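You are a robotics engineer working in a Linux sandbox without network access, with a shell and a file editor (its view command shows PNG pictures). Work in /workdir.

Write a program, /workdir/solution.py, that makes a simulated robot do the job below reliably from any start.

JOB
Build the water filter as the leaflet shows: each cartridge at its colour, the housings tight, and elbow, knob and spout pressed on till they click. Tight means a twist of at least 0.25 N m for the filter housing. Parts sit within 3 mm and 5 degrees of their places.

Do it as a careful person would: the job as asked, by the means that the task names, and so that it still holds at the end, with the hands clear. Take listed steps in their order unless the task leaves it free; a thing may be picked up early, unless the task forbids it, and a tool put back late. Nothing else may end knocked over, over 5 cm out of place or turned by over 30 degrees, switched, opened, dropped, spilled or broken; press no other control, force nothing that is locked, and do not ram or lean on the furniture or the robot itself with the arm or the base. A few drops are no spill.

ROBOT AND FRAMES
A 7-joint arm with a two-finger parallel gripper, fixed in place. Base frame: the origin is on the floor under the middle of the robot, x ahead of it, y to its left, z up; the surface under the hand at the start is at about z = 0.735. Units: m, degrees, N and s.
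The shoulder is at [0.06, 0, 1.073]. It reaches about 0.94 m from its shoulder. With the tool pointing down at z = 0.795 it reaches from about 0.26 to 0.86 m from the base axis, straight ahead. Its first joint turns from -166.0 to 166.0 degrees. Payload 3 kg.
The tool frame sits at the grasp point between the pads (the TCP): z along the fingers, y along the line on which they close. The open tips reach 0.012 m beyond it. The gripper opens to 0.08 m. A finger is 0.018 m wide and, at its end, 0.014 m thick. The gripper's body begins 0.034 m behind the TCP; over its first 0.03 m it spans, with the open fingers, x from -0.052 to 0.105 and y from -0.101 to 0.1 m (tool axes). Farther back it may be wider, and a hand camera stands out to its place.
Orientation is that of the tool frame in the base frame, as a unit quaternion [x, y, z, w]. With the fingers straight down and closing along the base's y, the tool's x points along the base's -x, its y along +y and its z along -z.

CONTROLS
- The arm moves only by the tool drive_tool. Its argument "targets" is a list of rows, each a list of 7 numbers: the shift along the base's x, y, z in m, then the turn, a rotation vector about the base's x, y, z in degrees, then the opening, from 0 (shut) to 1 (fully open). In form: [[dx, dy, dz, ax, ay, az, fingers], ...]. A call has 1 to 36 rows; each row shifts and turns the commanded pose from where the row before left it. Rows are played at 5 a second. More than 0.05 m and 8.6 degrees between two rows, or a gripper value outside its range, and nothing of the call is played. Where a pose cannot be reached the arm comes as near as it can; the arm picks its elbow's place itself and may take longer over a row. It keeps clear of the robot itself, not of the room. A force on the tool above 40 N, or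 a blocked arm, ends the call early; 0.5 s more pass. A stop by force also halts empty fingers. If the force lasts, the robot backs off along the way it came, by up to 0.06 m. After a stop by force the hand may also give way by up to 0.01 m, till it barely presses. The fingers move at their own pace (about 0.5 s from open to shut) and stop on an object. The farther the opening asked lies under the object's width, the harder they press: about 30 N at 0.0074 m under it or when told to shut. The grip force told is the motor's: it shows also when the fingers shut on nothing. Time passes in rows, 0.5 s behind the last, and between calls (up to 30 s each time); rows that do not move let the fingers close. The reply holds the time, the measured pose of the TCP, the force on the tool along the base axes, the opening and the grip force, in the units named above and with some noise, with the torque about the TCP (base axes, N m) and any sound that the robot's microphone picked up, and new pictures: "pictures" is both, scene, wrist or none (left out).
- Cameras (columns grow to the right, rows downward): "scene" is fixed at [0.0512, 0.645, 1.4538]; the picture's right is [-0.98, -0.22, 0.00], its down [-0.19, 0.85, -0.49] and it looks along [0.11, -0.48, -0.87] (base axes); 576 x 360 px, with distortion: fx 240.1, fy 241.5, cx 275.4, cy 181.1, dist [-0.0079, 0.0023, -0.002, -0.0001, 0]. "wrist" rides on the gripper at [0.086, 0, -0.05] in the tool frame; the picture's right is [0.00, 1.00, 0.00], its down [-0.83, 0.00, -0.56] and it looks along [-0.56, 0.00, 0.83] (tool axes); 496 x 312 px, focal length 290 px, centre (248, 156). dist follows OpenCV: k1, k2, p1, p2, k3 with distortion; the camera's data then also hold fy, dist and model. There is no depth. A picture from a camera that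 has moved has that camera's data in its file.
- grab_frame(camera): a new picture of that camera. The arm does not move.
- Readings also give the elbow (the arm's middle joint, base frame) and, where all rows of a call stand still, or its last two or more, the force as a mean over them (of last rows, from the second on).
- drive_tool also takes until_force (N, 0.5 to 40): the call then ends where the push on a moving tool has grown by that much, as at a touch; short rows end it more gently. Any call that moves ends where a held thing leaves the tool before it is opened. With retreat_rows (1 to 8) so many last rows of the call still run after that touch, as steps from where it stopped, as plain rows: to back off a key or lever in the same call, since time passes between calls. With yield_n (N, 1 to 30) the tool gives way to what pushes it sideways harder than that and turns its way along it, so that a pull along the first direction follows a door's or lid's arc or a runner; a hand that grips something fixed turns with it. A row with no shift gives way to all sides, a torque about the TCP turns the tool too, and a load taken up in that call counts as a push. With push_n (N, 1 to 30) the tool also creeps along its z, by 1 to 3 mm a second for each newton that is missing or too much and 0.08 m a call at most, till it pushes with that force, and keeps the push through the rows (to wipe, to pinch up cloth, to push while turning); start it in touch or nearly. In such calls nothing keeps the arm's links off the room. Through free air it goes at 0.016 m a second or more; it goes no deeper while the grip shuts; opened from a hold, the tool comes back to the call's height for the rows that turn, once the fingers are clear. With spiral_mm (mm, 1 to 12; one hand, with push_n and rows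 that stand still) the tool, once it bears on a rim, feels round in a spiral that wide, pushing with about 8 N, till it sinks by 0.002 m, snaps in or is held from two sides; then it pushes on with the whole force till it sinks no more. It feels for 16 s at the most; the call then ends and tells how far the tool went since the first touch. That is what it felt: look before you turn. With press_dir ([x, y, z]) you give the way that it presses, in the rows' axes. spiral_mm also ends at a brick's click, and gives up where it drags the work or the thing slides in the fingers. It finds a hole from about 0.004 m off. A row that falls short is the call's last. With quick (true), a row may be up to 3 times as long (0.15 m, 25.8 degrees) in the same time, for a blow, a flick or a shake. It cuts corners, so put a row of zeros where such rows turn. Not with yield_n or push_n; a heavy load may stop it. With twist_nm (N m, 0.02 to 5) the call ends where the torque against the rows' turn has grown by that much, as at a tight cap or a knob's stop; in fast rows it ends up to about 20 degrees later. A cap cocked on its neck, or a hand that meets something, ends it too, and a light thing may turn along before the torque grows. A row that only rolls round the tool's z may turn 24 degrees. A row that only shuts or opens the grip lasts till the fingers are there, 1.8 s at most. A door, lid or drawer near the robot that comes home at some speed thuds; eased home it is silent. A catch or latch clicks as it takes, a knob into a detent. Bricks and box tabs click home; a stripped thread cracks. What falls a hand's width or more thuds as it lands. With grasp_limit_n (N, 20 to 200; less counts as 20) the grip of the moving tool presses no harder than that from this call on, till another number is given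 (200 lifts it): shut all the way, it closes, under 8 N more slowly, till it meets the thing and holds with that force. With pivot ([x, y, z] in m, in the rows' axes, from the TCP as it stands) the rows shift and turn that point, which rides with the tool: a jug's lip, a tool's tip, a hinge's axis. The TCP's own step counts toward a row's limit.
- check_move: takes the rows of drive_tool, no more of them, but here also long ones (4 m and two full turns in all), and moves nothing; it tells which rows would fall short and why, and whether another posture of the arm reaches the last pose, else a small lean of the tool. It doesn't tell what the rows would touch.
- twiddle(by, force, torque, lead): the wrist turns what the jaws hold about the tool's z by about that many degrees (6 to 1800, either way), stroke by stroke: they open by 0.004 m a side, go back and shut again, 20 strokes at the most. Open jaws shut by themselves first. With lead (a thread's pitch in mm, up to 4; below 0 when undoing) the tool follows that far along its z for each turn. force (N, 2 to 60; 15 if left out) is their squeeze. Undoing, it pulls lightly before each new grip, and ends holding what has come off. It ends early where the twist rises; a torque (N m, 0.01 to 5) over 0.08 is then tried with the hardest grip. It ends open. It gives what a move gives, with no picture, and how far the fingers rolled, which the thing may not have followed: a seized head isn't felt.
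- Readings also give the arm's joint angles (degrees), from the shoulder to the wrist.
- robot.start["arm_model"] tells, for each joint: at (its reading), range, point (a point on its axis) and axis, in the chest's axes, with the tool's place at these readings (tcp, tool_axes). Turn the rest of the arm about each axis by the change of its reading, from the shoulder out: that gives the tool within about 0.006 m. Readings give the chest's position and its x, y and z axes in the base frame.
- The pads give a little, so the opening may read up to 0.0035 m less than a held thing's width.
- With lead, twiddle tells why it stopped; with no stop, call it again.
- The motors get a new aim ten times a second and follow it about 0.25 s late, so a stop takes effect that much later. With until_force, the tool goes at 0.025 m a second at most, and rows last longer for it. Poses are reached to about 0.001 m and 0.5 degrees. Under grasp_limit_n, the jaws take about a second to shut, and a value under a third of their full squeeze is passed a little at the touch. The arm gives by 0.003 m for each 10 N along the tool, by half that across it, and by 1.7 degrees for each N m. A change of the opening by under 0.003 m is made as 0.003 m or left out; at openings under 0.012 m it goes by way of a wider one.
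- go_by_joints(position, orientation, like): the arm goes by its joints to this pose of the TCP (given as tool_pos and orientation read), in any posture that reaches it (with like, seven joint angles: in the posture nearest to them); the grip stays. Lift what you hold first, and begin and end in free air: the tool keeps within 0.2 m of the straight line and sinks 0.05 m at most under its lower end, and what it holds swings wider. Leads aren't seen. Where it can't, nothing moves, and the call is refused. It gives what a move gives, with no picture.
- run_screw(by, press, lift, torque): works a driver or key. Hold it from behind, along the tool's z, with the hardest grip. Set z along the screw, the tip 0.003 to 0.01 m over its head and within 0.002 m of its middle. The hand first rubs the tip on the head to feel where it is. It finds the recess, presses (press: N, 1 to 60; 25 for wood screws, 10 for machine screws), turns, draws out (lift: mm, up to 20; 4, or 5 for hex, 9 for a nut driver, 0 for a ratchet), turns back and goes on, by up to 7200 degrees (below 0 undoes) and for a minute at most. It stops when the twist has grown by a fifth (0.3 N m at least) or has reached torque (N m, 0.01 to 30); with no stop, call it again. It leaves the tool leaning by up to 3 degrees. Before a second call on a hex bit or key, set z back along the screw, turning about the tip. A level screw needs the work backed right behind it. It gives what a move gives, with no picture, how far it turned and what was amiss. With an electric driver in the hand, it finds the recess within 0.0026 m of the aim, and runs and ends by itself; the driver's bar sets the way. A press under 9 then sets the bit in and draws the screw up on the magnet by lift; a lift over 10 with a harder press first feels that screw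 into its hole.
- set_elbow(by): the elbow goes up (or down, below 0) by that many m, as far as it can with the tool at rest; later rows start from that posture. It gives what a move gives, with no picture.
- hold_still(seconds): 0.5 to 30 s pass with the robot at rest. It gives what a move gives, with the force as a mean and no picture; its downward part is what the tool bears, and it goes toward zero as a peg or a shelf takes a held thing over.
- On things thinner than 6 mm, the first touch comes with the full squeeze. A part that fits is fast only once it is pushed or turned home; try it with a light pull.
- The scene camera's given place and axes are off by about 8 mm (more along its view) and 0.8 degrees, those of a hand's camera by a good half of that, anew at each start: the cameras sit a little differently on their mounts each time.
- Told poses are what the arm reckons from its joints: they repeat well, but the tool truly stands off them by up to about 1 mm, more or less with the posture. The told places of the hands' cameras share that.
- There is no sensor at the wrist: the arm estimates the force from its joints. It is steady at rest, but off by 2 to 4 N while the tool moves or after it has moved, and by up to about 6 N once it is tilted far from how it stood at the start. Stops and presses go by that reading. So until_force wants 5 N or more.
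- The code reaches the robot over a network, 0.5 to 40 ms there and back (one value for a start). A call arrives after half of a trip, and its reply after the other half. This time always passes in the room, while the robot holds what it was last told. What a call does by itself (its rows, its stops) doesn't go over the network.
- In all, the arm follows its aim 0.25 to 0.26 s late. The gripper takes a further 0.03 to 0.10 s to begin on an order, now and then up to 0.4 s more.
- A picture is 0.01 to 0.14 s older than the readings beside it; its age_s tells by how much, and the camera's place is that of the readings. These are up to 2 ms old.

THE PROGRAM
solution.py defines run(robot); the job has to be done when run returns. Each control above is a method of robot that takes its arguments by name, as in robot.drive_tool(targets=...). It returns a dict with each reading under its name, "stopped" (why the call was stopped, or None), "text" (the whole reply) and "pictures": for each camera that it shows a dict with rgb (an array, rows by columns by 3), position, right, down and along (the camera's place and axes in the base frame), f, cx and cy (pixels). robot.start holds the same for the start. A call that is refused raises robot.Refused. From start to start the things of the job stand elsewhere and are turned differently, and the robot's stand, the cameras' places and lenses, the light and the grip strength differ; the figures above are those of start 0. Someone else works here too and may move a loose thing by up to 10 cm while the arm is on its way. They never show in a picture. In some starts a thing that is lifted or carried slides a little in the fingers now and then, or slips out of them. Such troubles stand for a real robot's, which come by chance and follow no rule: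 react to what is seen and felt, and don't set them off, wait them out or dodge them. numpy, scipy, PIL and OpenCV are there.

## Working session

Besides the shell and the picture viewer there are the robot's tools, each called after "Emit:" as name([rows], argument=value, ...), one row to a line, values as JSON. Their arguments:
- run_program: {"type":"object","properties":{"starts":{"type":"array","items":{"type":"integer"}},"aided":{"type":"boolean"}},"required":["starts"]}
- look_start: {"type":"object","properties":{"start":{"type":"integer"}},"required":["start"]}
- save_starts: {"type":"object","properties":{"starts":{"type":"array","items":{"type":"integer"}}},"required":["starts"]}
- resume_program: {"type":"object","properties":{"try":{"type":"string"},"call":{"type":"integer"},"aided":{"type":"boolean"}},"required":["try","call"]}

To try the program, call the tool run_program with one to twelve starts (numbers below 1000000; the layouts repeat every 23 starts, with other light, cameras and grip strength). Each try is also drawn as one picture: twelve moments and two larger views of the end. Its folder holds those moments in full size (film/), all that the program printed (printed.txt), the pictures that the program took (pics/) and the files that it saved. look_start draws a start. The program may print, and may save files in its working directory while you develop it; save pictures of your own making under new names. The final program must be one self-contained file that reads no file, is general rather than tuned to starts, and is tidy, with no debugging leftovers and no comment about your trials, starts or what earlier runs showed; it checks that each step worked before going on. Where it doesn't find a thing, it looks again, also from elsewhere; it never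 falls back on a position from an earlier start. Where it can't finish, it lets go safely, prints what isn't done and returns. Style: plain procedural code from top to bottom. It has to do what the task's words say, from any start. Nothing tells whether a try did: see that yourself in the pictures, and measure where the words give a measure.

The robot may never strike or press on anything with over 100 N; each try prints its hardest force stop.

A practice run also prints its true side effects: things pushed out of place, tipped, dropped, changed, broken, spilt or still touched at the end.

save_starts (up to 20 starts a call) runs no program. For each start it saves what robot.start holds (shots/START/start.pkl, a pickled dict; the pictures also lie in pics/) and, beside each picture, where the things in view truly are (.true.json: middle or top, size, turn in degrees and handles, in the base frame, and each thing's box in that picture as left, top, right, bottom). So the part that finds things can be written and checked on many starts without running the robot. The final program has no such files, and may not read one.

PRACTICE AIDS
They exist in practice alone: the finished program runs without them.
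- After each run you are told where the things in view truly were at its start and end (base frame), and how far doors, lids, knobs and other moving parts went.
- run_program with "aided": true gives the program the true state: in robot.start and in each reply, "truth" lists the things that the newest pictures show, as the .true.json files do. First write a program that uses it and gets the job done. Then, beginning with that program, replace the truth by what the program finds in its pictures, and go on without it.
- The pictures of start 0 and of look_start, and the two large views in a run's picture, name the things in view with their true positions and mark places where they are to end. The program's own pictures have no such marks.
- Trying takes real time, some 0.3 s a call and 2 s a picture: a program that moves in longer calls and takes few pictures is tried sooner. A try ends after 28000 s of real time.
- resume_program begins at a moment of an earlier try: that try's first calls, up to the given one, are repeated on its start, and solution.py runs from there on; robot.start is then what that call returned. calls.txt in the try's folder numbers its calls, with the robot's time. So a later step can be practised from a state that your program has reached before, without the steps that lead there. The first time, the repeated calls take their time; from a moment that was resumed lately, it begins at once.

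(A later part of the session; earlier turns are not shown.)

```bash
cd /workdir && cat a.txt | cut -c1-600; cut -c1-190 runs/026_start0/out.txt | head -150
```

```text
_start0 w0.71 coarse 0.38 [ 3.7 -0.9  0. ] -0.9|base 0.93 [ 0.02 -0.35  0.32]|boa 0.44 1.5|sta 0.45 0.7|res 0.43 0.5|sea 0.76 0.5|sea 0.75 0.9|sea 0.77 0.7|hou 0.42 0.7|hou 0.46 1.2|hou 0.36 1.4|car 0.54 0.9|min 0.53 0.8|sed 0.43 0.3|kno 0.47 1.0|elb 0.41 1.0 y-0.4|spo 0.34 2.9 y2.8|joint [ 0.24 -0.55  0.07] [0.31 0.22 0.27] [] 16
_start1 w0.70 coarse 0.33 [ 3.55 -5.56 -0.  ] -0.2|base 0.92 [ 0.7  -1.32 -0.12]|boa 0.41 1.7|sta 0.55 1.8|res 0.43 1.8|sea 0.72 1.6|sea 0.74 1.7|sea 0.74 1.2|hou 0.46 2.0|hou 0.40 1.6|hou 0.41 3.0|car 0.44 1.6|min 0.36 1.3|sed 0.45 2.0|kno 0.50 1.9|elb 0.42 1.5 [ 0.03  1.   -0.01]|spo 0.35 2.2 y-0.7|joint [ 0.01 -1.38 -0.15] [0.57 0.31 0.27] [] 17
_start2 w0.65 coarse 0.27 [-5.2  -6.27 -0.  ] 0.3|base 0.90 [-1.05  0.68  0.07]|boa 0.43 2.3|sta 0.56 1.3|res 0.40 1.8|sea 0.78 1.0|sea 0.78 0.6|sea 0.78 1.2|hou 0.46 1.1|hou 0.40 1.5|hou 0.43 1.2|car 0.51 1.0|min 0.43 0.9|sed 0.50 1.4|kno 0.49 1.1|elb 0.44 1.1 y-0.3|spo 0.33 2.0 y-0.3|joint [-0.61  0.71  0.19] [0.34 0.22 0.19] [] 16
_start3 w0.63 coarse 0.31 [ 1.29 -0.09  0.  ] 0.2|base 0.94 [-0.    0.15  1.21]|boa 0.43 0.4|sta 0.47 1.3|res 0.54 0.4|sea 0.74 0.5|sea 0.73 0.5|sea 0.74 0.5|hou 0.49 0.8|hou 0.48 0.6|hou 0.39 0.5|car 0.51 0.8|min 0.45 0.5|sed 0.45 0.5|kno 0.49 1.0|elb 0.43 0.4 y-1.0|**spo 0.29 2.2 [ 1.37  0.4  -1.73] y-2.6|joint [-0.07 -0.15  0.33] [0.35 0.29 0.57] [] 30
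_start4 w0.68 coarse 0.34 [-10.63  -0.08  -0.  ] 0.3|base 0.93 [-0.28 -0.36  0.68]|boa 0.33 1.7|sta 0.57 0.9|res 0.45 0.5|sea 0.76 0.5|sea 0.73 0.6|sea 0.68 0.6|hou 0.51 0.5|hou 0.39 1.6|hou 0.42 1.7|car 0.50 0.6|min 0.50 0.5|sed 0.45 0.5|kno 0.52 1.0|elb 0.46 1.0 y-0.8|**spo 0.30 2.2 [ 1.25  1.09 -1.45] y-2.5|joint [-0.15 -0.33  0.22] [0.16 0.31 0.51] [] 17
_start9 w0.70 coarse 0.35 [-5.87  4.21 -0.  ] 0.6|base 0.93 [-0.33  0.31  0.37]|boa 0.34 1.5|sta 0.57 1.8|res 0.46 1.1|sea 0.77 0.8|sea 0.73 0.9|sea 0.76 0.7|hou 0.44 0.6|hou 0.42 1.4|hou 0.41 2.0|car 0.55 1.0|min 0.51 0.3|sed 0.53 0.6|kno 0.48 1.0|elb 0.43 0.4 y-0.2|spo 0.33 3.0 y-2.5|joint [-0.16  0.64 -0.02] [0.23 0.21 0.38] [] 15
start10 w0.67 coarse 0.27 [4.85 0.31 0.  ] -1.0|base 0.93 [ 0.24 -0.72  2.08]|boa 0.42 2.2|sta 0.47 2.3|res 0.53 0.7|sea 0.65 0.7|sea 0.66 0.6|sea 0.62 1.0|hou 0.39 1.1|hou 0.41 1.0|**hou 0.42 6.9 [ 2.36  3.75 -5.25]|car 0.49 1.2|min 0.43 1.5|sed 0.51 1.3|kno 0.52 1.6|elb 0.47 1.3 [0.04 1.   0.07]|spo 0.33 2.8 y-0.1|joint [ 0.35 -0.82  0.53] [0.29 0.35 0.9 ] [] 15
start11 w0.77 coarse 0.41 [-1.74 -4.63 -0.  ] -0.2|base 0.94 [-0.59  0.12  0.26]|boa 0.39 2.8|sta 0.57 0.7|res 0.42 1.0|sea 0.78 0.8|sea 0.78 0.5|sea 0.74 0.7|hou 0.41 2.1|hou 0.37 1.2|hou 0.35 1.3|car 0.46 0.6|min 0.45 0.3|sed 0.42 1.0|kno 0.52 0.8|elb 0.43 0.7 [ 0.04  1.   -0.  ]|**spo 0.28 5.3 [ 1.79  4.73 -1.6 ] y-7.3|joint [-0.17  0.33  0.33] [0.26 0.34 0.14] [] 14
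start13 w0.69 coarse 0.48 [-2.72  4.27 -0.  ] 0.5|base 0.92 [-0.03  1.15  1.17]|**boa 0.43 3.6 [ 1.2   3.34 -0.  ]|sta 0.55 2.4|res 0.52 1.0|sea 0.80 1.9|sea 0.76 1.2|sea 0.78 1.0|hou 0.40 1.3|hou 0.44 3.3|hou 0.38 1.7|car 0.40 0.7|**min 0.27 1.7 [0.64 1.57 0.32]|sed 0.53 1.7|kno 0.50 1.9|elb 0.43 1.4 y-0.6|spo 0.35 3.0 y-1.3|joint [0.11 1.24 0.5 ] [0.25 0.49 0.45] [] 16
start14 w0.62 coarse 0.27 [-4.93  0.33  0.  ] -0.1|base 0.90 [0.06 0.36 0.55]|**boa 0.45 3.7 [1.63 3.3  0.  ]|sta 0.57 2.3|res 0.50 1.0|sea 0.79 0.3|sea 0.79 0.9|sea 0.82 1.0|hou 0.42 0.8|hou 0.44 1.2|hou 0.43 0.5|car 0.53 0.7|min 0.51 0.7|sed 0.50 0.8|kno 0.46 0.9|elb 0.47 0.9 y-1.3|spo 0.30 2.8 y2.6|joint [0.27 0.45 0.39] [0.3  0.32 0.2 ] [] 16
start15 w0.74 coarse 0.36 [ 0.99 -4.16  0.  ] 0.5|base 0.93 [-0.73  0.42  0.66]|boa 0.36 2.0|sta 0.44 1.0|res 0.48 0.9|sea 0.73 0.8|sea 0.77 0.5|sea 0.76 0.3|hou 0.50 0.3|hou 0.47 1.1|hou 0.44 0.6|car 0.52 0.9|min 0.50 0.5|sed 0.51 0.8|kno 0.48 0.8|elb 0.55 1.0 [ 0.01  1.   -0.02]|spo 0.34 2.1 y-0.8|joint [-0.12  0.38  0.38] [0.4  0.26 0.35] [] 15
start18 w0.72 coarse 0.27 [ 6.87  1.06 -0.  ] -1.5|base 0.94 [ 0.99 -0.13  0.41]|boa 0.41 2.1|sta 0.48 1.1|res 0.50 0.6|sea 0.76 1.1|sea 0.78 1.2|sea 0.78 0.2|hou 0.44 1.1|hou 0.47 1.2|hou 0.37 1.2|car 0.54 0.4|min 0.51 0.4|sed 0.52 0.8|kno 0.48 0.9|elb 0.57 0.8 [0.02 1.   0.03]|spo 0.30 2.7 y1.8|joint [ 0.46 -0.29  0.2 ] [0.39 0.32 0.28] [] 16
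start20 w0.69 coarse 0.25 [ 5.63 -0.75 -0.  ] -0.7|base 0.91 [0.99 1.07 0.34]|**boa 0.31 4.4 [ 3.65  2.42 -0.  ]|sta 0.55 2.6|res 0.36 1.4|sea 0.78 1.5|sea 0.77 0.8|sea 0.77 1.2|hou 0.41 2.1|hou 0.42 0.9|hou 0.42 2.1|car 0.50 0.9|min 0.51 1.3|sed 0.47 1.4|kno 0.48 1.3|elb 0.59 1.2 [0.01 1.   0.02]|**spo 0.30 4.5 [ 3.52  2.33 -1.48] y-4.6|joint [1.03 0.51 0.02] [0.21 0.32 0.54] [] 16
   find_again seal 35 [0.75, 0.87] moved [-0.21  0.15  0.37]
[31 p15] ('seal', -90.0, 0) at [506. 449. 762.] err [-0.28 -0.35  0.19] yaw 52.4 cost 1.2 tilt 0 h 4 yaw 0 direct
   still_there 0.91 0.61 [0.06 0.29 0.  ]
   gripped 25.4 28.7
   lower 54.0 [-0.13  0.37] [0.3, 0.7, 0.8] 
   base_seen 0.88 [ 0.15  0.74 -0.39] [-0.   -0.    0.19]
   stub 0.65 [-0.07  0.7   0.  ]
   lower 34.0 [-0.07  0.1 ] [1.3, -0.5, 0.3] 
   lower 24.4 [0.14 0.1 ] [0.9, -0.1, 0.9] 
   measure_grip 0.76 gain 0.78 [ 1.49 -0.    2.25] [-0.09  0.16 -0.02] ERR [ 0.4 -0.1 -0.5] tilt 0/0
   lower 13.4 [0.18 0.11] [1.1, 0.2, 0.2] 
   measure_grip 0.77 gain 0.19 [ 0.46 -0.2  -1.45] [ 0.4  -2.25 -0.01] ERR [ 0.2 -0.6  1.3] tilt 2/0
   lower 7.1 [ 0.16 -0.43] [0.5, 0.7, 0.8] stopped in row 5: the force on the tool changed by as much as was asked; the commanded pose now lies on the row's line, as far along as the tool go
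   base_seen 0.87 [-0.18 -0.   -0.1 ] [-0.   -0.    0.04]
   inspect [0.87 0.85 0.45 0.51 0.48 0.48 0.51 0.48 0.49 0.52 0.49] 0.48 [-0.21  0.38 -0.79] [0.33 0.23 0.01]
   find_again seal 35 [0.73, 0.89] moved [ 2.69 -2.46  0.43]
[63 p26] ('seal', 0.0, 0) at [571. 384. 762.] err [-0.3  -0.13  0.16] yaw 53.4 cost 1.3 tilt 0 h 4 yaw 0 direct
   still_there 0.93 0.57 [-0.17 -0.05 -0.  ]
   gripped 25.4 30.2
   lower 53.5 [ 0.12 -0.17] [0.0, 0.0, 1.1] 
   base_seen 0.81 [ 0.51  0.51 -0.31] [-0.    0.   -0.01]
   stub 0.55 [ 0.12  0.49 -0.  ]
   lower 33.9 [-0.19  0.  ] [0.0, -1.1, 0.0] 
   lower 23.7 [-0.4   0.04] [1.1, -0.3, -0.3] 
   measure_grip 0.74 gain 0.15 [-2.35 -0.14  2.23] [ 0.06  0.63 -0.01] ERR [0.6 0.2 0. ] tilt 1/0
   lower 13.4 [-0.1   0.27] [0.2, -0.8, -1.3] 
   measure_grip 0.89 gain 0.09 [-0.08 -0.13 -1.96] [ 0.39 -4.76 -0.  ] ERR [-0.1 -0.9  1.6] tilt 5/1
   lower 17.8 [0.43 0.19] [1.3, -1.3, 1.1] stopped in row 5: the force on the tool changed by as much as was asked; the commanded pose now lies on the row's line, as far along as the tool go
   measure_grip 0.75 gain 0.1 [-0.4  -0.13  1.11] [0.5  1.68 0.02] ERR [1.  0.2 1. ] tilt 2/4
   lower 12.8 [0.77 0.21] [1.2, 0.5, 0.1] 
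   measure_grip 0.93 gain 0.09 [ 1.11 -0.14 -2.07] [ 0.24 -2.36 -0.  ] ERR [-0.1 -1.5  2.4] tilt 2/3
   lower 9.2 [0.2  0.24] [1.7, 0.1, 0.8] stopped in row 5: the force on the tool changed by as much as was asked; the commanded pose now lies on the row's line, as far along as the tool got
   base_seen 0.98 [ 0.03 -0.11 -0.04] [-0. -0.  0.]
   inspect [0.96 0.96 0.94 0.78 0.64 0.61 0.68 0.64 0.63 0.64 0.72] 0.59 [-0.42 -0.05 -1.45] [0.09 0.13 0.  ]
   find_again seal 35 [0.77, 0.15] moved [ 4.48 -4.1   0.3 ]
[103 p39] ('seal', 90.0, 0) at [448. 506. 762.] err [ 0.28 -0.51  0.21] yaw 41.8 cost 4.0 tilt 5 h 13 yaw 0 direct
   still_there 0.91 0.59 [-0.33 -0.07 -0.  ]
   gripped 25.6 29.8
   lower 54.3 [-0.17  0.86] [0.3, 0.3, -0.4] 
   base_seen 0.99 [-0.43  0.27 -0.13] [0.   0.   0.01]
   stub 0.3 [ 1.86  0.52 -0.  ]
   lower 36.0 [ 0.3  -0.65] [0.4, -1.1, 1.3] stopped in row 5: the held thing left the tool; the commanded pose is now the measured one
   lower 36.0 [ 0.3  -0.45] [0.0, -1.5, 1.4] stopped in row 3: the force on the tool changed by as much as was asked; the commanded pose now lies on the row's line, as far along as the tool 
!! insert failed seal 119
!! dropped seal 119
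   find_again seal 35 [0.68, 0.18] moved [-5.41  2.21 12.02]
[127 p47] ('seal', 90.0, 0) at [709. 433. 796.] err [ 0.47 -0.42  0.34] yaw -84.8 cost 2.2 tilt -15 h 4 yaw 0 direct
   still_there 0.8 0.35 [-0.29  0.08  0.  ]
   gripped 54.6 29.7
   lower 24.9 [-0.    0.45] [0.9, 0.8, 1.8] 
   measure_grip 0.8 gain 0.62 [ 3.64 -0.07  5.72] [0.3  3.85 0.  ] ERR [ 0.4 -0.5  0.6] tilt 4/3
   lower 13.5 [-0.54 -0.08] [0.5, 1.5, 0.7] 
   measure_grip 0.76 gain 0.08 [ 1.15 -0.23  0.01] [-0.15  1.9   0.01] ERR [ 0.2 -2.6  0.4] tilt 2/0
   lower 6.1 [-0.15 -0.78] [0.7, -2.2, 1.8] 
   base_seen 0.8 [-0.35  0.25 -0.04] [-0. -0.  0.]
   inspect [0.88 0.87 0.42 0.5  0.49 0.58 0.55 0.54 0.56 0.58 0.53] 0.48 [ 0.18  0.12 -0.05] [-0.02  0.09  0.  ]
   find_again carbon 35 [0.5, 0.66] moved [-0.36  0.03  0.34]
[155 p56] ('carbon', 0.0, 0) at [741. 230. 796.] err [-0.11 -0.86  0.31] yaw -51.3 cost 0.1 tilt -5 h 79 yaw 0 direct
   still_there 0.96 0.37 [ 0.23  0.22 -0.  ]
   gripped 33.3 29.6
   [call 163 drive_tool stopped: stopped in row 1: the held thing left the tool; the commanded pose is now the measured one] [0.7412, 0.2294, 0.8628] [16.4, 41.5, 2.7, 90.3, -3.1, 43.0, 3.6]
!! line_up: not got there carbon 163
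!! insert failed carbon 163
!! dropped carbon 163
   find_again carbon 35 [0.49, 0.65] moved [ 1.12 -2.8   0.03]
[171 p60] ('carbon', 0.0, 0) at [743. 227. 796.] err [-0.42 -0.44  0.03] yaw -46.0 cost 0.1 tilt -5 h 79 yaw 0 direct
   still_there 1.0 0.37 [ 0.29 -0.11  0.  ]
   gripped 32.6 30.3
   lower 34.4 [ 0.5  -0.07] [0.7, 0.8, -0.3] 
   measure_grip 0.95 gain 0.02 [-0.98  0.4   0.44] [-0.23 -0.29  0.02] ERR [ 0.6  0.5 -0.4] tilt 0/0
   base_seen 1.0 [ 0.16  0.37 -0.14] [0.   0.   0.07]
   lower -0.9 [0.27 0.25] [1.1, -0.4, 0.3] stopped in row 21: the force on the tool changed by as much as was asked; the commanded pose now lies on the row's line, as far along as the tool g
   base_seen 0.97 [-0.01  0.04 -0.09] [-0.   -0.    0.03]
   inspect [0.96 0.96 0.67] 0.35 [ 0.04  0.07 -0.15] [ 0.09 -0.21  0.  ]
   find_again sediment 35 [0.46, 0.61] moved [-0.24  0.31  0.35]
[196 p68] ('sediment', -90.0, 0) at [898. 206. 784.] err [0.07 0.13 0.38] yaw 93.3 cost 2.0 tilt -30 h 79 yaw 0 direct
   still_there 0.68 0.3 [-0.51 -0.04 -0.  ]
   gripped 33.4 29.7
   lower 34.3 [-0.49  0.48] [2.3, -1.3, -0.1] 
   measure_grip 0.76 gain 0.06 [ 0.24 -0.05  0.43] [ 0.03  0.19 -0.02] ERR [ 0.7 -0.4 -0.7] tilt 0/0
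   base_seen 0.96 [-0.16  0.31 -0.03] [0.   0.   0.04]
   lower -0.6 [0.23 0.5 ] [0.4, -0.5, 0.3] stopped in row 21: the force on the tool changed by as much as was asked; the commanded pose now lies on the row's line, as far along as the tool g
   base_seen 0.97 [ 0.34 -0.1  -0.02] [-0.   -0.    0.01]
   inspect [0.92 0.91 0.61] 0.19 [0.01 0.5  0.21] [-0.09 -0.24 -0.  ]
   find_again mineral 35 [0.51, 0.66] moved [-0.51  0.02  0.25]
[223 p76] ('mineral', 90.0, 0) at [697.  49. 751.] err [0.24 0.31 0.5 ] yaw 179.6 cost 4.5 tilt -60 h 81 yaw 0 stop [560. 121. 735.] up 1.00
   still_there 0.8 0.33 [ 0.37  0.23 -0.  ]
   gripped 32.6 29.8
   lower 45.0 [0.03 0.22] [-1.3, 2.2, 0.1] 
   measure_grip 0.77 gain 0.38 [-2.67 -0.07  3.3 ] [-0.   -0.23  0.02] ERR [-0.3  2.  -0.1] tilt 0/176
   lower 8.1 [ 0.67 -0.26] [-1.0, 1.3, 0.7] 
   lower 1.2 [0.63 0.28] [-0.9, 1.0, 2.3] stopped in row 6: the force on the tool changed by as much as was asked; the commanded pose now lies on the row's line, as far along as the tool got
   find_again mineral 35 [0.49, 0.61] moved [ 0.09  0.34 -0.7 ]
[245 p82] ('mineral', 90.0, 0) at [560. 122. 784.] err [ 0.01 -0.14  0.48] yaw -149.5 cost 0.4 tilt 15 h 79 yaw 0 direct
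   still_there 0.92 0.39 [0.25 0.06 0.  ]
   gripped 32.6 29.7
   [call 253 drive_tool stopped: stopped in row 5: the held thing left the tool; the commanded pose is now the measured one] [0.5833, 0.1489, 0.8888] [-5.9, 21.7, 23.2, 118.0, -12.4, 55.1, -
!! line_up: not got there mineral 253
!! insert failed mineral 253
!! dropped mineral 253
   find_again mineral 35 [0.14, 0.0] moved [ 44.75   0.17 -30.35]
   find_again mineral 220 [0.52, 0.0] moved [ 79.51   9.95 -24.46]
   find_again mineral 45 [0.49, 0.63] moved [-0.26  0.04  0.03]
[274 p92] ('mineral', 90.0, 0) at [663. 160. 759.] err [0.32 0.01 0.36] yaw 97.1 cost 4.3 tilt -60 h 79 yaw 0 stop [560. 121. 735.] up 1.00
   still_there 0.9 0.4 [ 0.06  0.07 -0.  ]
   gripped 33.3 30.2
   lower 45.5 [-0.26  0.09] [0.0, 1.9, -0.7] 
   measure_grip 0.74 gain 0.17 [0.45 0.5  1.04] [-0.04  0.18  0.07] ERR [-0.2  0.8 -0.8] tilt 0/179
   lower 7.2 [-0.1  0.5] [-2.7, 2.2, 0.3] 
   lower -0.6 [1.02 0.75] [-1.4, 1.7, 1.4] stopped in row 7: the force on the tool changed by as much as was asked; the commanded pose now lies on the row's line, as far along as the tool go
   find_again mineral 35 [0.49, 0.62] moved [ 0.95 -1.42  0.94]
[296 p98] ('mineral', 90.0, 0) at [561. 120. 784.] err [0.32 0.25 0.37] yaw 115.7 cost 0.4 tilt 15 h 79 yaw 0 direct
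   still_there 0.89 0.39 [0.29 0.   0.  ]
   gripped 33.3 29.8
   lower 34.4 [-0.4  -0.42] [0.2, -0.3, -0.4] 
   measure_grip 0.93 gain -0.0 [ 0.15  0.02 -0.01] [-0.    0.37 -0.  ] ERR [-0.1 -0.3 -0.1] tilt 1/180
   base_seen 0.97 [-0.22  0.31 -0.01] [-0.    0.   -0.03]
   lower -0.1 [-0.07  0.02] [0.0, -1.9, 0.4] stopped in row 21: the force on the tool changed by as much as was asked; the commanded pose now lies on the row's line, as far along as the tool
   base_seen 0.97 [ 0.12  0.2  -0.08] [ 0.   -0.   -0.04]
   inspect [0.96 0.96 0.62] 0.43 [ 0.51 -0.33  0.15] [-0.05 -0.08  0.  ]
   find_again housing 35 [0.41, 0.55] moved [0.19 0.23 0.33]
[321 p106] ('housing', -90.0, 0) at [421. 616. 808.] err [ 0.33 -0.35  0.59] yaw 43.7 cost 0.1 tilt -5 h 103 yaw 0 direct
   still_there 0.78 0.28 [-0.13  0.31 -0.  ]
   gripped 53.4 29.6
   lower 123.7 [-0.02  0.29] [0.5, -1.0, 0.5] 
   measure_grip 0.77 gain 0.02 [-0.93  0.1   0.37] [-0.04 -0.34  0.  ] ERR [ 0.7  0.  -0.1] tilt 0/0
   base_seen 0.98 [-0.04 -0.03 -0.  ] [ 0.   -0.    0.03]
   lower 32.7 [-0.37  0.38] [-0.2, 0.7, -0.8] 
   lower 22.7 [ 0.22 -0.63] [-0.5, -0.2, -1.1] 
   measure_grip 0.85 gain 0.02 [ 0.14 -0.06  0.32] [ 0.02  0.1  -0.  ] ERR [ 0.4 -0.3 -0. ] tilt 0/0
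   lower 8.4 [-0.12  0.03] [-0.3, 0.1, 0.0] stopped in row 11: the force on the tool changed by as much as was asked; the commanded pose now lies on the row's line, as far along as the tool 
   stroke -190 -330 [ 0.  0. -1.]
   turned 140 [-0.16, 0.02, 0.11] [0.0, 1.6, 2.3] 
   turned 280 [-0.39, -0.03, 0.03] [0.4, 1.6, 0.3] 
   turned 420 [0.08, 0.14, 0.1] [0.5, 0.1, 1.6] 
   turned 560 [-0.33, -0.12, 0.04] [-2.8, -0.7, 2.5] 
   turned 700 [-0.02, 0.1, 0.02] [-2.9, -1.8, 1.1] 
   turned 840 [-0.01, 0.03, -0.02] [0.0, -0.7, -0.1] 
   turned 980 [-0.11, -0.05, 0.04] [-0.1, 0.2, 2.8] 
   turned 1084 [-0.07, -0.06, -0.08] [-0.7, 0.7, 0.2] stopped in row 21: the torque grew by the amount asked; the 
   turned 1085 [0.15, 0.1, -0.21] [0.9, -0.5, -0.2] stopped in row 3: the torque grew by the amount asked; the c
   base_seen 0.94 [0.5  0.21 0.03] [0.   0.   0.07]
   inspect [0.84 0.82 0.81] 0.24 [-0.63  0.03 -0.74] [-0.12 -0.14 -0.  ]
   find_again housing 35 [0.43, 0.58] moved [-0.26  0.13  0.56]
[392 p116] ('housing', 0.0, 0) at [344. 657. 774.] err [ 0.52 -0.6  -0.14] yaw 98.9 cost 4.8 tilt 90 h 75 yaw 0 stop [560. 121. 735.] up 1.00
   still_there 0.93 0.33 [-0.5  -0.02 -0.  ]
   gripped 51.5 30.0
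   [call 400 drive_tool stopped: stopped in row 27: the held thing left the tool; the commanded pose is now the measured one] [0.558, 0.1214, 0.8717] [-50.7, 65.4, 50.0, 102.0, 25.1, 87.6, 4
!! dropped housing 400
   find_again housing 35 [0.3, 0.43] moved [2.65 1.94 0.35]
```

```bash
cd /workdir && cut -c1-170 runs/026_start0/out.txt | tail -n +150 | grep -v 'turned\|lower\|gripped'; echo; grep -v 'turned\|lower\|gripped\|base_seen' runs/026_start5/out.txt | cut -c1-170
```

```text
   find_again housing 35 [0.3, 0.43] moved [2.65 1.94 0.35]
[408 p120] ('housing', 0.0, 0) at [561. 123. 796.] err [-0.11  0.06  0.35] yaw 63.0 cost 0.4 tilt 10 h 103 yaw 0 direct
   still_there 0.84 0.2 [ 0.44  0.15 -0.  ]
   measure_grip 0.87 gain 0.03 [-0.29  0.31 -0.22] [-0.15 -0.27 -0.03] ERR [-0.4 -0.4  0.6] tilt 0/0
   base_seen 0.97 [ 0.06 -0.62  0.02] [ 0.   -0.    0.05]
   measure_grip 0.81 gain 0.0 [-0.24 -0.09  0.06] [ 0.07 -0.05  0.01] ERR [-0.9 -0.2  0.6] tilt 0/0
   stroke -200 -340 [ 0.  0. -1.]
   base_seen 0.92 [0.4  0.22 0.  ] [-0.   -0.    0.02]
   inspect [0.82 0.85 0.86] 0.15 [-0.21 -0.19  0.58] [ 0.21 -0.17 -0.01]
   find_again housing 35 [0.37, 0.52] moved [-0.17  0.29 -0.44]
[479 p130] ('housing', 90.0, 0) at [480. 777. 774.] err [ 0.94  0.4  -0.31] yaw -92.1 cost 9.8 tilt -110 h 9 yaw 0 stop [590.  69. 764.] up 0.00
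   still_there 0.9 0.33 [ 0.28  0.71 -0.  ]
   measure_grip 0.93 gain 0.12 [-0.73 -0.04 -0.28] [ 0.01 -0.11  0.01] ERR [-0.7  1.   0.6] tilt 90/91
   find_again housing 35 [0.36, 0.51] moved [ 0.87 -1.12 -0.56]
[502 p136] ('housing', 90.0, 0) at [561. 120. 762.] err [-0.45  0.85 -0.02] yaw -163.3 cost 5.2 tilt -50 h 95 yaw 0 stop [560. 121. 735.] up 1.00
   still_there 0.85 0.27 [-0.39  0.44 -0.  ]
   measure_grip 0.81 gain 0.05 [-0.31 -0.26  0.35] [ 0.07 -0.06 -0.07] ERR [-0.2  0.4  0.5] tilt 0/1
   find_again housing 35 [0.29, 0.43] moved [ 0.89 -0.79  0.21]
[524 p142] ('housing', 90.0, 0) at [561. 120. 796.] err [ 0.43 -0.12  0.97] yaw 179.9 cost 0.4 tilt 15 h 103 yaw 0 direct
   still_there 0.77 0.18 [ 0.39  0.07 -0.  ]
   measure_grip 0.88 gain 0.01 [-0.65  0.29 -0.23] [-0.13 -0.26 -0.04] ERR [-0.2 -0.1  0.5] tilt 0/0
   base_seen 0.96 [ 0.19 -0.21  0.03] [-0.   -0.   -0.07]
   measure_grip 0.77 gain 0.01 [-0.06  0.31  0.16] [-0.17  0.06 -0.05] ERR [-0.6 -0.   1.1] tilt 0/0
   stroke -210 -350 [ 0.07  0.   -1.  ]
   base_seen 0.84 [ 0.51 -0.36 -0.08] [ 0.   -0.    0.02]
   inspect [0.92 0.84 0.86] 0.16 [-0.3   0.15  0.1 ] [0.01 0.15 0.  ]
   find_again elbow 35 [0.41, 0.55] moved [0.13 0.22 0.2 ]
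[595 p152] ('elbow', -157, 0) at [626. 321. 763.] err [-0.13 -0.69  0.15] yaw 0.8 cost 3.9 tilt 15 h 24 yaw -190 stop [560. 121. 735.] up 1.00
   still_there 0.9 0.26 [-0.01 -0.09 -0.  ]
   measure_grip 1.0 gain 0.03 [-0.11 -0.04  0.28] [ 0.03 -0.25  0.01] ERR [ 0.1 -0.6  0.2] tilt 1/0
   find_again elbow 35 [0.41, 0.58] moved [-0.1  -0.24  0.01]
[617 p158] ('elbow', -157, 0) at [560. 121. 751.] err [ 0.06 -0.28  0.27] yaw 1.0 cost 1.7 tilt 50 h 24 yaw -160 direct
   still_there 1.0 0.25 [0.22 0.03 0.  ]
   measure_grip 0.7 gain 0.04 [-0.14  0.01 -0.33] [ 0.01 -0.2   0.01] ERR [0.1 0.3 0.3] tilt 0/0
   base_seen 0.84 [-0.33 -0.19 -0.01] [ 0.   -0.    0.01]
   stub 0.0 [0. 0. 0.]
   [call 634 heard snap]
   base_seen 0.9 [ 0.42 -0.13  0.1 ] [0.   0.   0.03]
   inspect [0.83 0.83 0.45] 0.3 [-0.44  0.22  0.2 ] [ 0.3   0.79 -0.73]
   find_again knob 35 [0.4, 0.56] moved [ 0.03  0.53 -0.  ]
[647 p166] ('knob', 157, -27) at [695. 300. 756.] err [ 0.64 -0.3   0.48] yaw -141.9 cost 3.4 tilt -15 h 16 yaw 0 direct
   still_there 0.84 0.33 [-0.07  0.18  0.  ]
   measure_grip 0.82 gain 0.01 [ 0.07  0.01 -0.08] [-0.01  0.16  0.  ] ERR [-0.5  0.2  0.6] tilt 0/0
   base_seen 0.79 [-1.1   1.52 -0.03] [0.   0.   0.02]
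   stub 0.8 [-0.59 -0.2  -0.  ]
   [call 661 heard snap]
   base_seen 0.73 [-0.01  0.02  0.03] [ 0.    0.   -0.13]
   inspect [0.87 0.88 0.41] 0.28 [-0.01 -0.1  -0.43] [-0.38  0.36  0.01]
   find_again spout 35 [0.05, 0.33, 0.21] moved [-3.01 -1.12  0.6 ]
[673 p174] ('spout', 157, 24) at [869. 309. 845.] err [ 1.44 -0.11 -1.54] yaw 0.1 cost 0.4 tilt -15 h 165 yaw 90 direct
   still_there 0.9 0.31 [ 0.47 -0.59  0.  ]
   measure_grip 0.92 gain 0.04 [-1.92 -0.23 -0.39] [ 0.08 -0.65 -0.02] ERR [ 1.1  0.8 -0.5] tilt 1/1
   base_seen 0.84 [-0.09  0.01 -0.04] [ 0.    0.   -0.02]
   stub 0.4 [-0.04 -0.29 -0.  ]
   [call 687 heard snap]
   base_seen 0.86 [ 0.28  0.02 -0.07] [ 0.    0.   -0.19]
   inspect [0.76 0.74 0.51] 0.28 [-0.57  0.64 -0.8 ] [ 0.64  0.73 -1.11]
The water filter is built.

   find_again seal 35 [0.73, 0.88] moved [0.37 0.47 0.63]
[31 p15] ('seal', -90.0, 0) at [506. 378. 762.] err [ 0.01 -0.29  0.45] yaw 48.2 cost 1.3 tilt 5 h 4 yaw 0 direct
   still_there 0.94 0.6 [0.11 0.1  0.  ]
   [call 36 drive_tool stopped: stopped in row 1: the force on the tool passed its limit at 40 N (the readings are from after the stop); the commanded pose is now the mea
   stub 0.5 [0.89 0.58 0.  ]
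   measure_grip 0.73 gain 0.45 [-3.38 -0.06  1.69] [ 0.    5.06 -0.01] ERR [0.9 0.3 0.4] tilt 5/5
   measure_grip 0.81 gain 0.12 [-0.34 -0.22 -1.28] [ 0.35 -3.95 -0.01] ERR [1.4 0.  0.9] tilt 4/0
   inspect [0.72 0.83 0.46 0.53 0.56 0.61 0.52 0.53 0.56 0.54 0.45] 0.44 [ 0.33 -0.34 -0.32] [0.31 0.41 0.  ]
   find_again seal 35 [0.76, 0.92] moved [ 2.92 -2.02  0.59]
[63 p26] ('seal', 0.0, 0) at [571. 313. 763.] err [-0.3  -1.04  0.6 ] yaw 54.6 cost 1.2 tilt 5 h 4 yaw 0 direct
   still_there 0.93 0.6 [0.32 0.1  0.  ]
   stub 0.5 [0.81 0.93 0.  ]
   measure_grip 0.74 gain 0.39 [-2.93 -0.06  1.25] [0.11 5.49 0.  ] ERR [ 0.8 -0.2  0.5] tilt 6/5
   measure_grip 0.77 gain 0.1 [-1.52 -0.05  0.61] [-0.21 -2.29  0.01] ERR [ 1.2  0.4 -0.1] tilt 2/1
   inspect [0.88 0.88 0.92 0.69 0.69 0.61 0.61 0.59 0.55 0.55 0.62] 0.52 [-0.52 -0.39 -1.51] [-0.44 -0.41 -0.01]
   find_again seal 35 [0.78, 0.14] moved [ 6.42 -5.37  0.29]
[95 p37] ('seal', 90.0, 0) at [450. 434. 762.] err [ 0.94 -0.98  0.22] yaw 39.9 cost 3.9 tilt 5 h 13 yaw 0 direct
   still_there 0.84 0.56 [-0.12  0.22  0.  ]
   stub 0.55 [0.64 0.65 0.  ]
   measure_grip 0.82 gain 0.29 [-2.29 -0.2   0.44] [ 0.49 -0.   -0.09] ERR [1.4 0.2 0.5] tilt 1/1
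   measure_grip 0.84 gain 0.06 [ 0.86  0.03 -0.82] [ 0.04  1.26 -0.  ] ERR [ 0.3 -0.3  1. ] tilt 1/1
   inspect [0.89 0.87 0.43 0.56 0.51 0.52 0.5  0.52 0.53 0.54 0.57] 0.47 [ 0.3  -0.04 -0.95] [ 0.26 -0.41  0.  ]
   find_again carbon 35 [0.49, 0.65] moved [0.05 0.24 0.17]
[127 p48] ('carbon', 0.0, 0) at [681. 107. 797.] err [-0.   -0.68  0.83] yaw 112.8 cost 0.0 tilt 5 h 79 yaw 0 direct
   still_there 0.95 0.37 [ 0.14  0.15 -0.  ]
   measure_grip 0.98 gain 0.0 [-0.69 -0.25  0.19] [ 0.13 -0.15  0.01] ERR [ 1.3 -0.7  1. ] tilt 0/0
   inspect [0.83 0.84 0.6 ] 0.29 [-0.4   0.26 -0.28] [ 0.03 -0.25 -0.  ]
   find_again mineral 35 [0.48, 0.63] moved [0.05 0.38 0.37]
[152 p56] ('mineral', 90.0, 0) at [824.  43. 785.] err [ 0.28 -1.07  1.11] yaw 95.9 cost 0.1 tilt -5 h 79 yaw 0 direct
   still_there 0.87 0.36 [ 0.16 -0.01  0.  ]
   measure_grip 0.87 gain 0.02 [-0.88 -0.21  0.42] [ 0.13 -0.3  -0.01] ERR [-0.  -0.4  1.3] tilt 0/0
   inspect [0.92 0.92 0.62] 0.38 [ 0.16 -0.21  0.08] [ 0.01  0.12 -0.  ]
   find_again sediment 35 [0.45, 0.61] moved [0.1  0.25 0.63]
[178 p64] ('sediment', -90.0, 0) at [853. 125. 797.] err [-0.42 -1.01  1.27] yaw -153.8 cost 0.4 tilt -15 h 79 yaw 0 direct
   still_there 0.85 0.34 [ 0.2  -0.01  0.  ]
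   measure_grip 0.82 gain 0.01 [-0.49 -0.08  0.45] [ 0.05 -0.11 -0.01] ERR [ 0.7 -0.7  1. ] tilt 0/0
   inspect [0.79 0.79 0.57] 0.14 [ 0.58 -0.21  0.01] [-0.08  0.13  0.  ]
   find_again housing 35 [0.42, 0.58] moved [0.08 0.05 0.39]
[203 p72] ('housing', -90.0, 0) at [421. 544. 808.] err [ 0.06 -0.61  0.67] yaw 34.3 cost 0.0 tilt 5 h 103 yaw 0 direct
   still_there 0.88 0.34 [0.3 0.4 0. ]
   measure_grip 0.82 gain 0.0 [-0.76  0.02  0.14] [-0.05 -0.09 -0.  ] ERR [ 0.9 -0.6  0.5] tilt 0/0
   measure_grip 0.77 gain 0.0 [-0.11 -0.15  0.06] [0.06 0.06 0.01] ERR [0.6 0.2 0.1] tilt 0/0
   stroke -195 -335 [ 0.  0. -1.]
   inspect [0.8  0.82 0.83] 0.22 [-0.07 -0.01 -0.76] [-0.33  0.17  0.  ]
   find_again housing 35 [0.44, 0.6] moved [ 0.58  1.01 -1.74]
[274 p82] ('housing', 0.0, 0) at [281. 517. 773.] err [ 1.15 -0.73  0.1 ] yaw 136.1 cost 5.6 tilt 90 h 75 yaw 0 stop [589.  22. 735.] up 1.00
   still_there 0.76 0.29 [ 0.43 -0.13 -0.  ]
   measure_grip 0.0 gain 0.01 [0. 0. 0.] [0. 0. 0.] ERR [ 0.1 -0.9  1.5] tilt 0/1
   find_again housing 35 [0.32, 0.46] moved [-0.23 -0.35 -0.01]
[296 p88] ('housing', 0.0, 0) at [589.  22. 797.] err [-0.48 -0.96  1.52] yaw -3.7 cost 0.2 tilt 10 h 103 yaw 0 direct
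   still_there 0.75 0.23 [ 0.48 -0.04 -0.  ]
   measure_grip 0.84 gain 0.06 [-0.84 -0.67  0.03] [ 0.33 -0.27  0.06] ERR [ 0.2 -1.1  1.8] tilt 1/1
   measure_grip 0.77 gain 0.0 [ 0.16  0.09 -0.08] [-0.05  0.16 -0.01] ERR [ 0.3 -0.4  1.2] tilt 0/0
   stroke -200 -340 [ 0.  0. -1.]
   inspect [0.82 0.8  0.82] 0.2 [-0.2  -0.28  0.48] [-0.75 -0.12  0.03]
   find_again housing 35 [0.42, 0.57] moved [0.51 0.1  0.36]
[367 p98] ('housing', 90.0, 0) at [495. 657. 774.] err [ 0.91 -0.43  0.03] yaw 100.9 cost 9.0 tilt -100 h 57 yaw 0 stop [599. -38. 764.] up 0.00
   still_there 0.66 0.26 [ 0.05  0.19 -0.  ]
   measure_grip 0.97 gain 0.48 [-1.33 -0.12  0.47] [ 0.    0.59 -0.08] ERR [-0.6  0.1 -0.8] tilt 91/90
   find_again housing 35 [0.38, 0.54] moved [ 0.22 -1.08  0.51]
[390 p104] ('housing', 90.0, 0) at [588.  21. 762.] err [-0.01 -0.48 -0.04] yaw -176.7 cost 5.0 tilt -50 h 95 yaw 0 stop [589.  22. 735.] up 1.00
   still_there 0.91 0.35 [0.35 0.33 0.  ]
   measure_grip 0.81 gain 0.01 [ 0.   -0.12 -0.24] [ 0.03  0.07 -0.03] ERR [-0.8 -0.5 -0. ] tilt 0/0
   find_again housing 35 [0.3, 0.46] moved [-0.11 -0.59  0.25]
[412 p110] ('housing', 90.0, 0) at [589.  22. 796.] err [-0.44 -1.23  0.65] yaw -179.4 cost 0.3 tilt 10 h 103 yaw 0 direct
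   still_there 0.81 0.22 [ 0.44  0.19 -0.  ]
   measure_grip 0.87 gain -0.0 [-0.42  0.14 -0.2 ] [-0.15 -0.27 -0.03] ERR [-0.1  0.   1.4] tilt 0/0
   measure_grip 0.82 gain 0.0 [ 0.09 -0.16 -0.07] [0.1  0.07 0.02] ERR [ 0.5 -0.7  0.8] tilt 1/1
   stroke -205 -345 [ 0.  0. -1.]
   inspect [0.81 0.79 0.8 ] 0.15 [-0.11 -0.03  0.06] [-0.46  0.09 -0.  ]
   find_again elbow 35 [0.52, 0.66] moved [ 0.28  0.28 -0.03]
[483 p120] ('elbow', -157, 0) at [660. 275. 760.] err [-0.12 -1.23  0.35] yaw 0.4 cost 16.1 tilt 1 h 16 yaw 6 stop [574.  17. 748.] up 0.00
   still_there 0.73 0.41 [0.14 0.16 0.  ]
   [call 491 drive_tool stopped: stopped in row 8: the held thing left the tool; the commanded pose is now the measured one] [0.6318, 0.1158, 0.8102] [-43.3, 50.3, 55.8, 
!! dropped elbow 491
   find_again elbow 35 [0.11, -0.0] moved [17.03 30.67  9.11]
   find_again elbow 220 [0.46, -0.0] moved [12.5  39.97  9.95]
   find_again elbow 45 [0.48, 0.62] moved [0.36 0.68 0.12]
[511 p130] ('elbow', -157, 0) at [645. 158. 761.] err [ 0.18 -0.98  0.48] yaw 1.0 cost 7.6 tilt 65 h 25 yaw 90 stop [589.  22. 738.] up 0.98
   still_there 0.8 0.39 [ 0.29  0.2  -0.  ]
   [call 520 drive_tool stopped: stopped in row 5: the held thing left the tool; the commanded pose is now the measured one] [0.6469, 0.1344, 0.8106] [-24.8, 55.7, 44.2, 
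!! dropped elbow 520
   find_again elbow 35 [0.13, 0.0] moved [-22.2  -39.61  -1.71]
   find_again elbow 220 [0.38, 0.0] moved [-26.52 -41.79  -2.63]
   find_again elbow 45 [0.46, 0.61] moved [0.2  0.72 0.65]
[540 p140] ('elbow', -157, 0) at [615. 102. 749.] err [ 0.06 -0.71  0.15] yaw -1.7 cost 12.9 tilt -27 h 16 yaw -209 stop [581.  35. 748.] up 0.00
   still_there 0.9 0.35 [0.25 0.08 0.  ]
   measure_grip 0.82 gain 0.15 [-0.28 -0.01 -0.75] [ 0.04 -0.02 -0.04] ERR [ 0.7 -1.5  1.4] tilt 90/90
   find_again elbow 35 [0.46, 0.62] moved [-0.91 -0.29 -0.16]
[562 p146] ('elbow', -157, 0) at [589.  22. 749.] err [-0.37 -1.45  0.34] yaw 0.0 cost 7.5 tilt 65 h 25 yaw -90 stop [589.  22. 738.] up 0.98
   still_there 0.84 0.4 [ 0.19  0.27 -0.  ]
   measure_grip 0.75 gain 0.01 [ 0.16 -0.01  0.21] [ 0.02  0.04 -0.04] ERR [ 0.4 -0.6  0.7] tilt 12/12
   find_again elbow 35 [0.4, 0.11] moved [ 5.46  0.57 -2.89]
[584 p152] ('elbow', -157, 0) at [591.  22. 751.] err [ 0.14 -0.4   0.31] yaw 1.3 cost 1.6 tilt 50 h 24 yaw -170 direct
   still_there 0.82 0.31 [ 0.18 -0.2   0.  ]
   measure_grip 0.8 gain 0.07 [-0.23 -0.   -0.49] [ 0.  -0.3  0. ] ERR [ 0.5 -0.3  0.8] tilt 0/0
   stub 0.0 [0. 0. 0.]
   [call 599 heard snap]
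   inspect [0.88 0.88 0.49] 0.15 [-0.3   0.2  -0.13] [ 0.23  0.16 -1.19]
   find_again knob 35 [0.43, 0.58] moved [0.48 0.21 0.28]
[611 p160] ('knob', 157, -27) at [683. 215. 757.] err [-0.21 -1.38  1.3 ] yaw -145.2 cost 2.6 tilt -15 h 17 yaw 0 direct
   still_there 0.94 0.42 [ 0.43  0.23 -0.  ]
   measure_grip 0.88 gain 0.0 [-0.03 -0.01  0.11] [ 0.02 -0.16 -0.01] ERR [ 0.5 -0.5  0.2] tilt 0/0
   stub 0.7 [ 0.31  0.16 -0.  ]
   [call 625 heard snap]
   inspect [0.84 0.84 0.4 ] 0.28 [-0.22 -0.09 -0.34] [-0.51 -0.12  0.  ]
   find_again spout 35 [0.04, 0.25, 0.3] moved [-4.82 -0.96 -0.4 ]
[637 p168] ('spout', 157, 24) at [869. 238. 844.] err [-0.24 -1.16 -2.95] yaw -0.2 cost 0.3 tilt -10 h 165 yaw 90 direct
   still_there 0.71 0.29 [ 0.91 -0.48  0.  ]
   measure_grip 0.84 gain 0.04 [-2.88 -0.6  -0.31] [ 0.15 -0.88 -0.06] ERR [ 0.8 -0.2 -2.3] tilt 1/0
   stub 0.25 [-0.15 -0.25 -0.  ]
   [call 651 heard snap]
   inspect [0.78 0.77 0.58] 0.16 [ 0.08 -0.23 -0.2 ] [ 0.02  0.02 -0.52]
The water filter is built.
```

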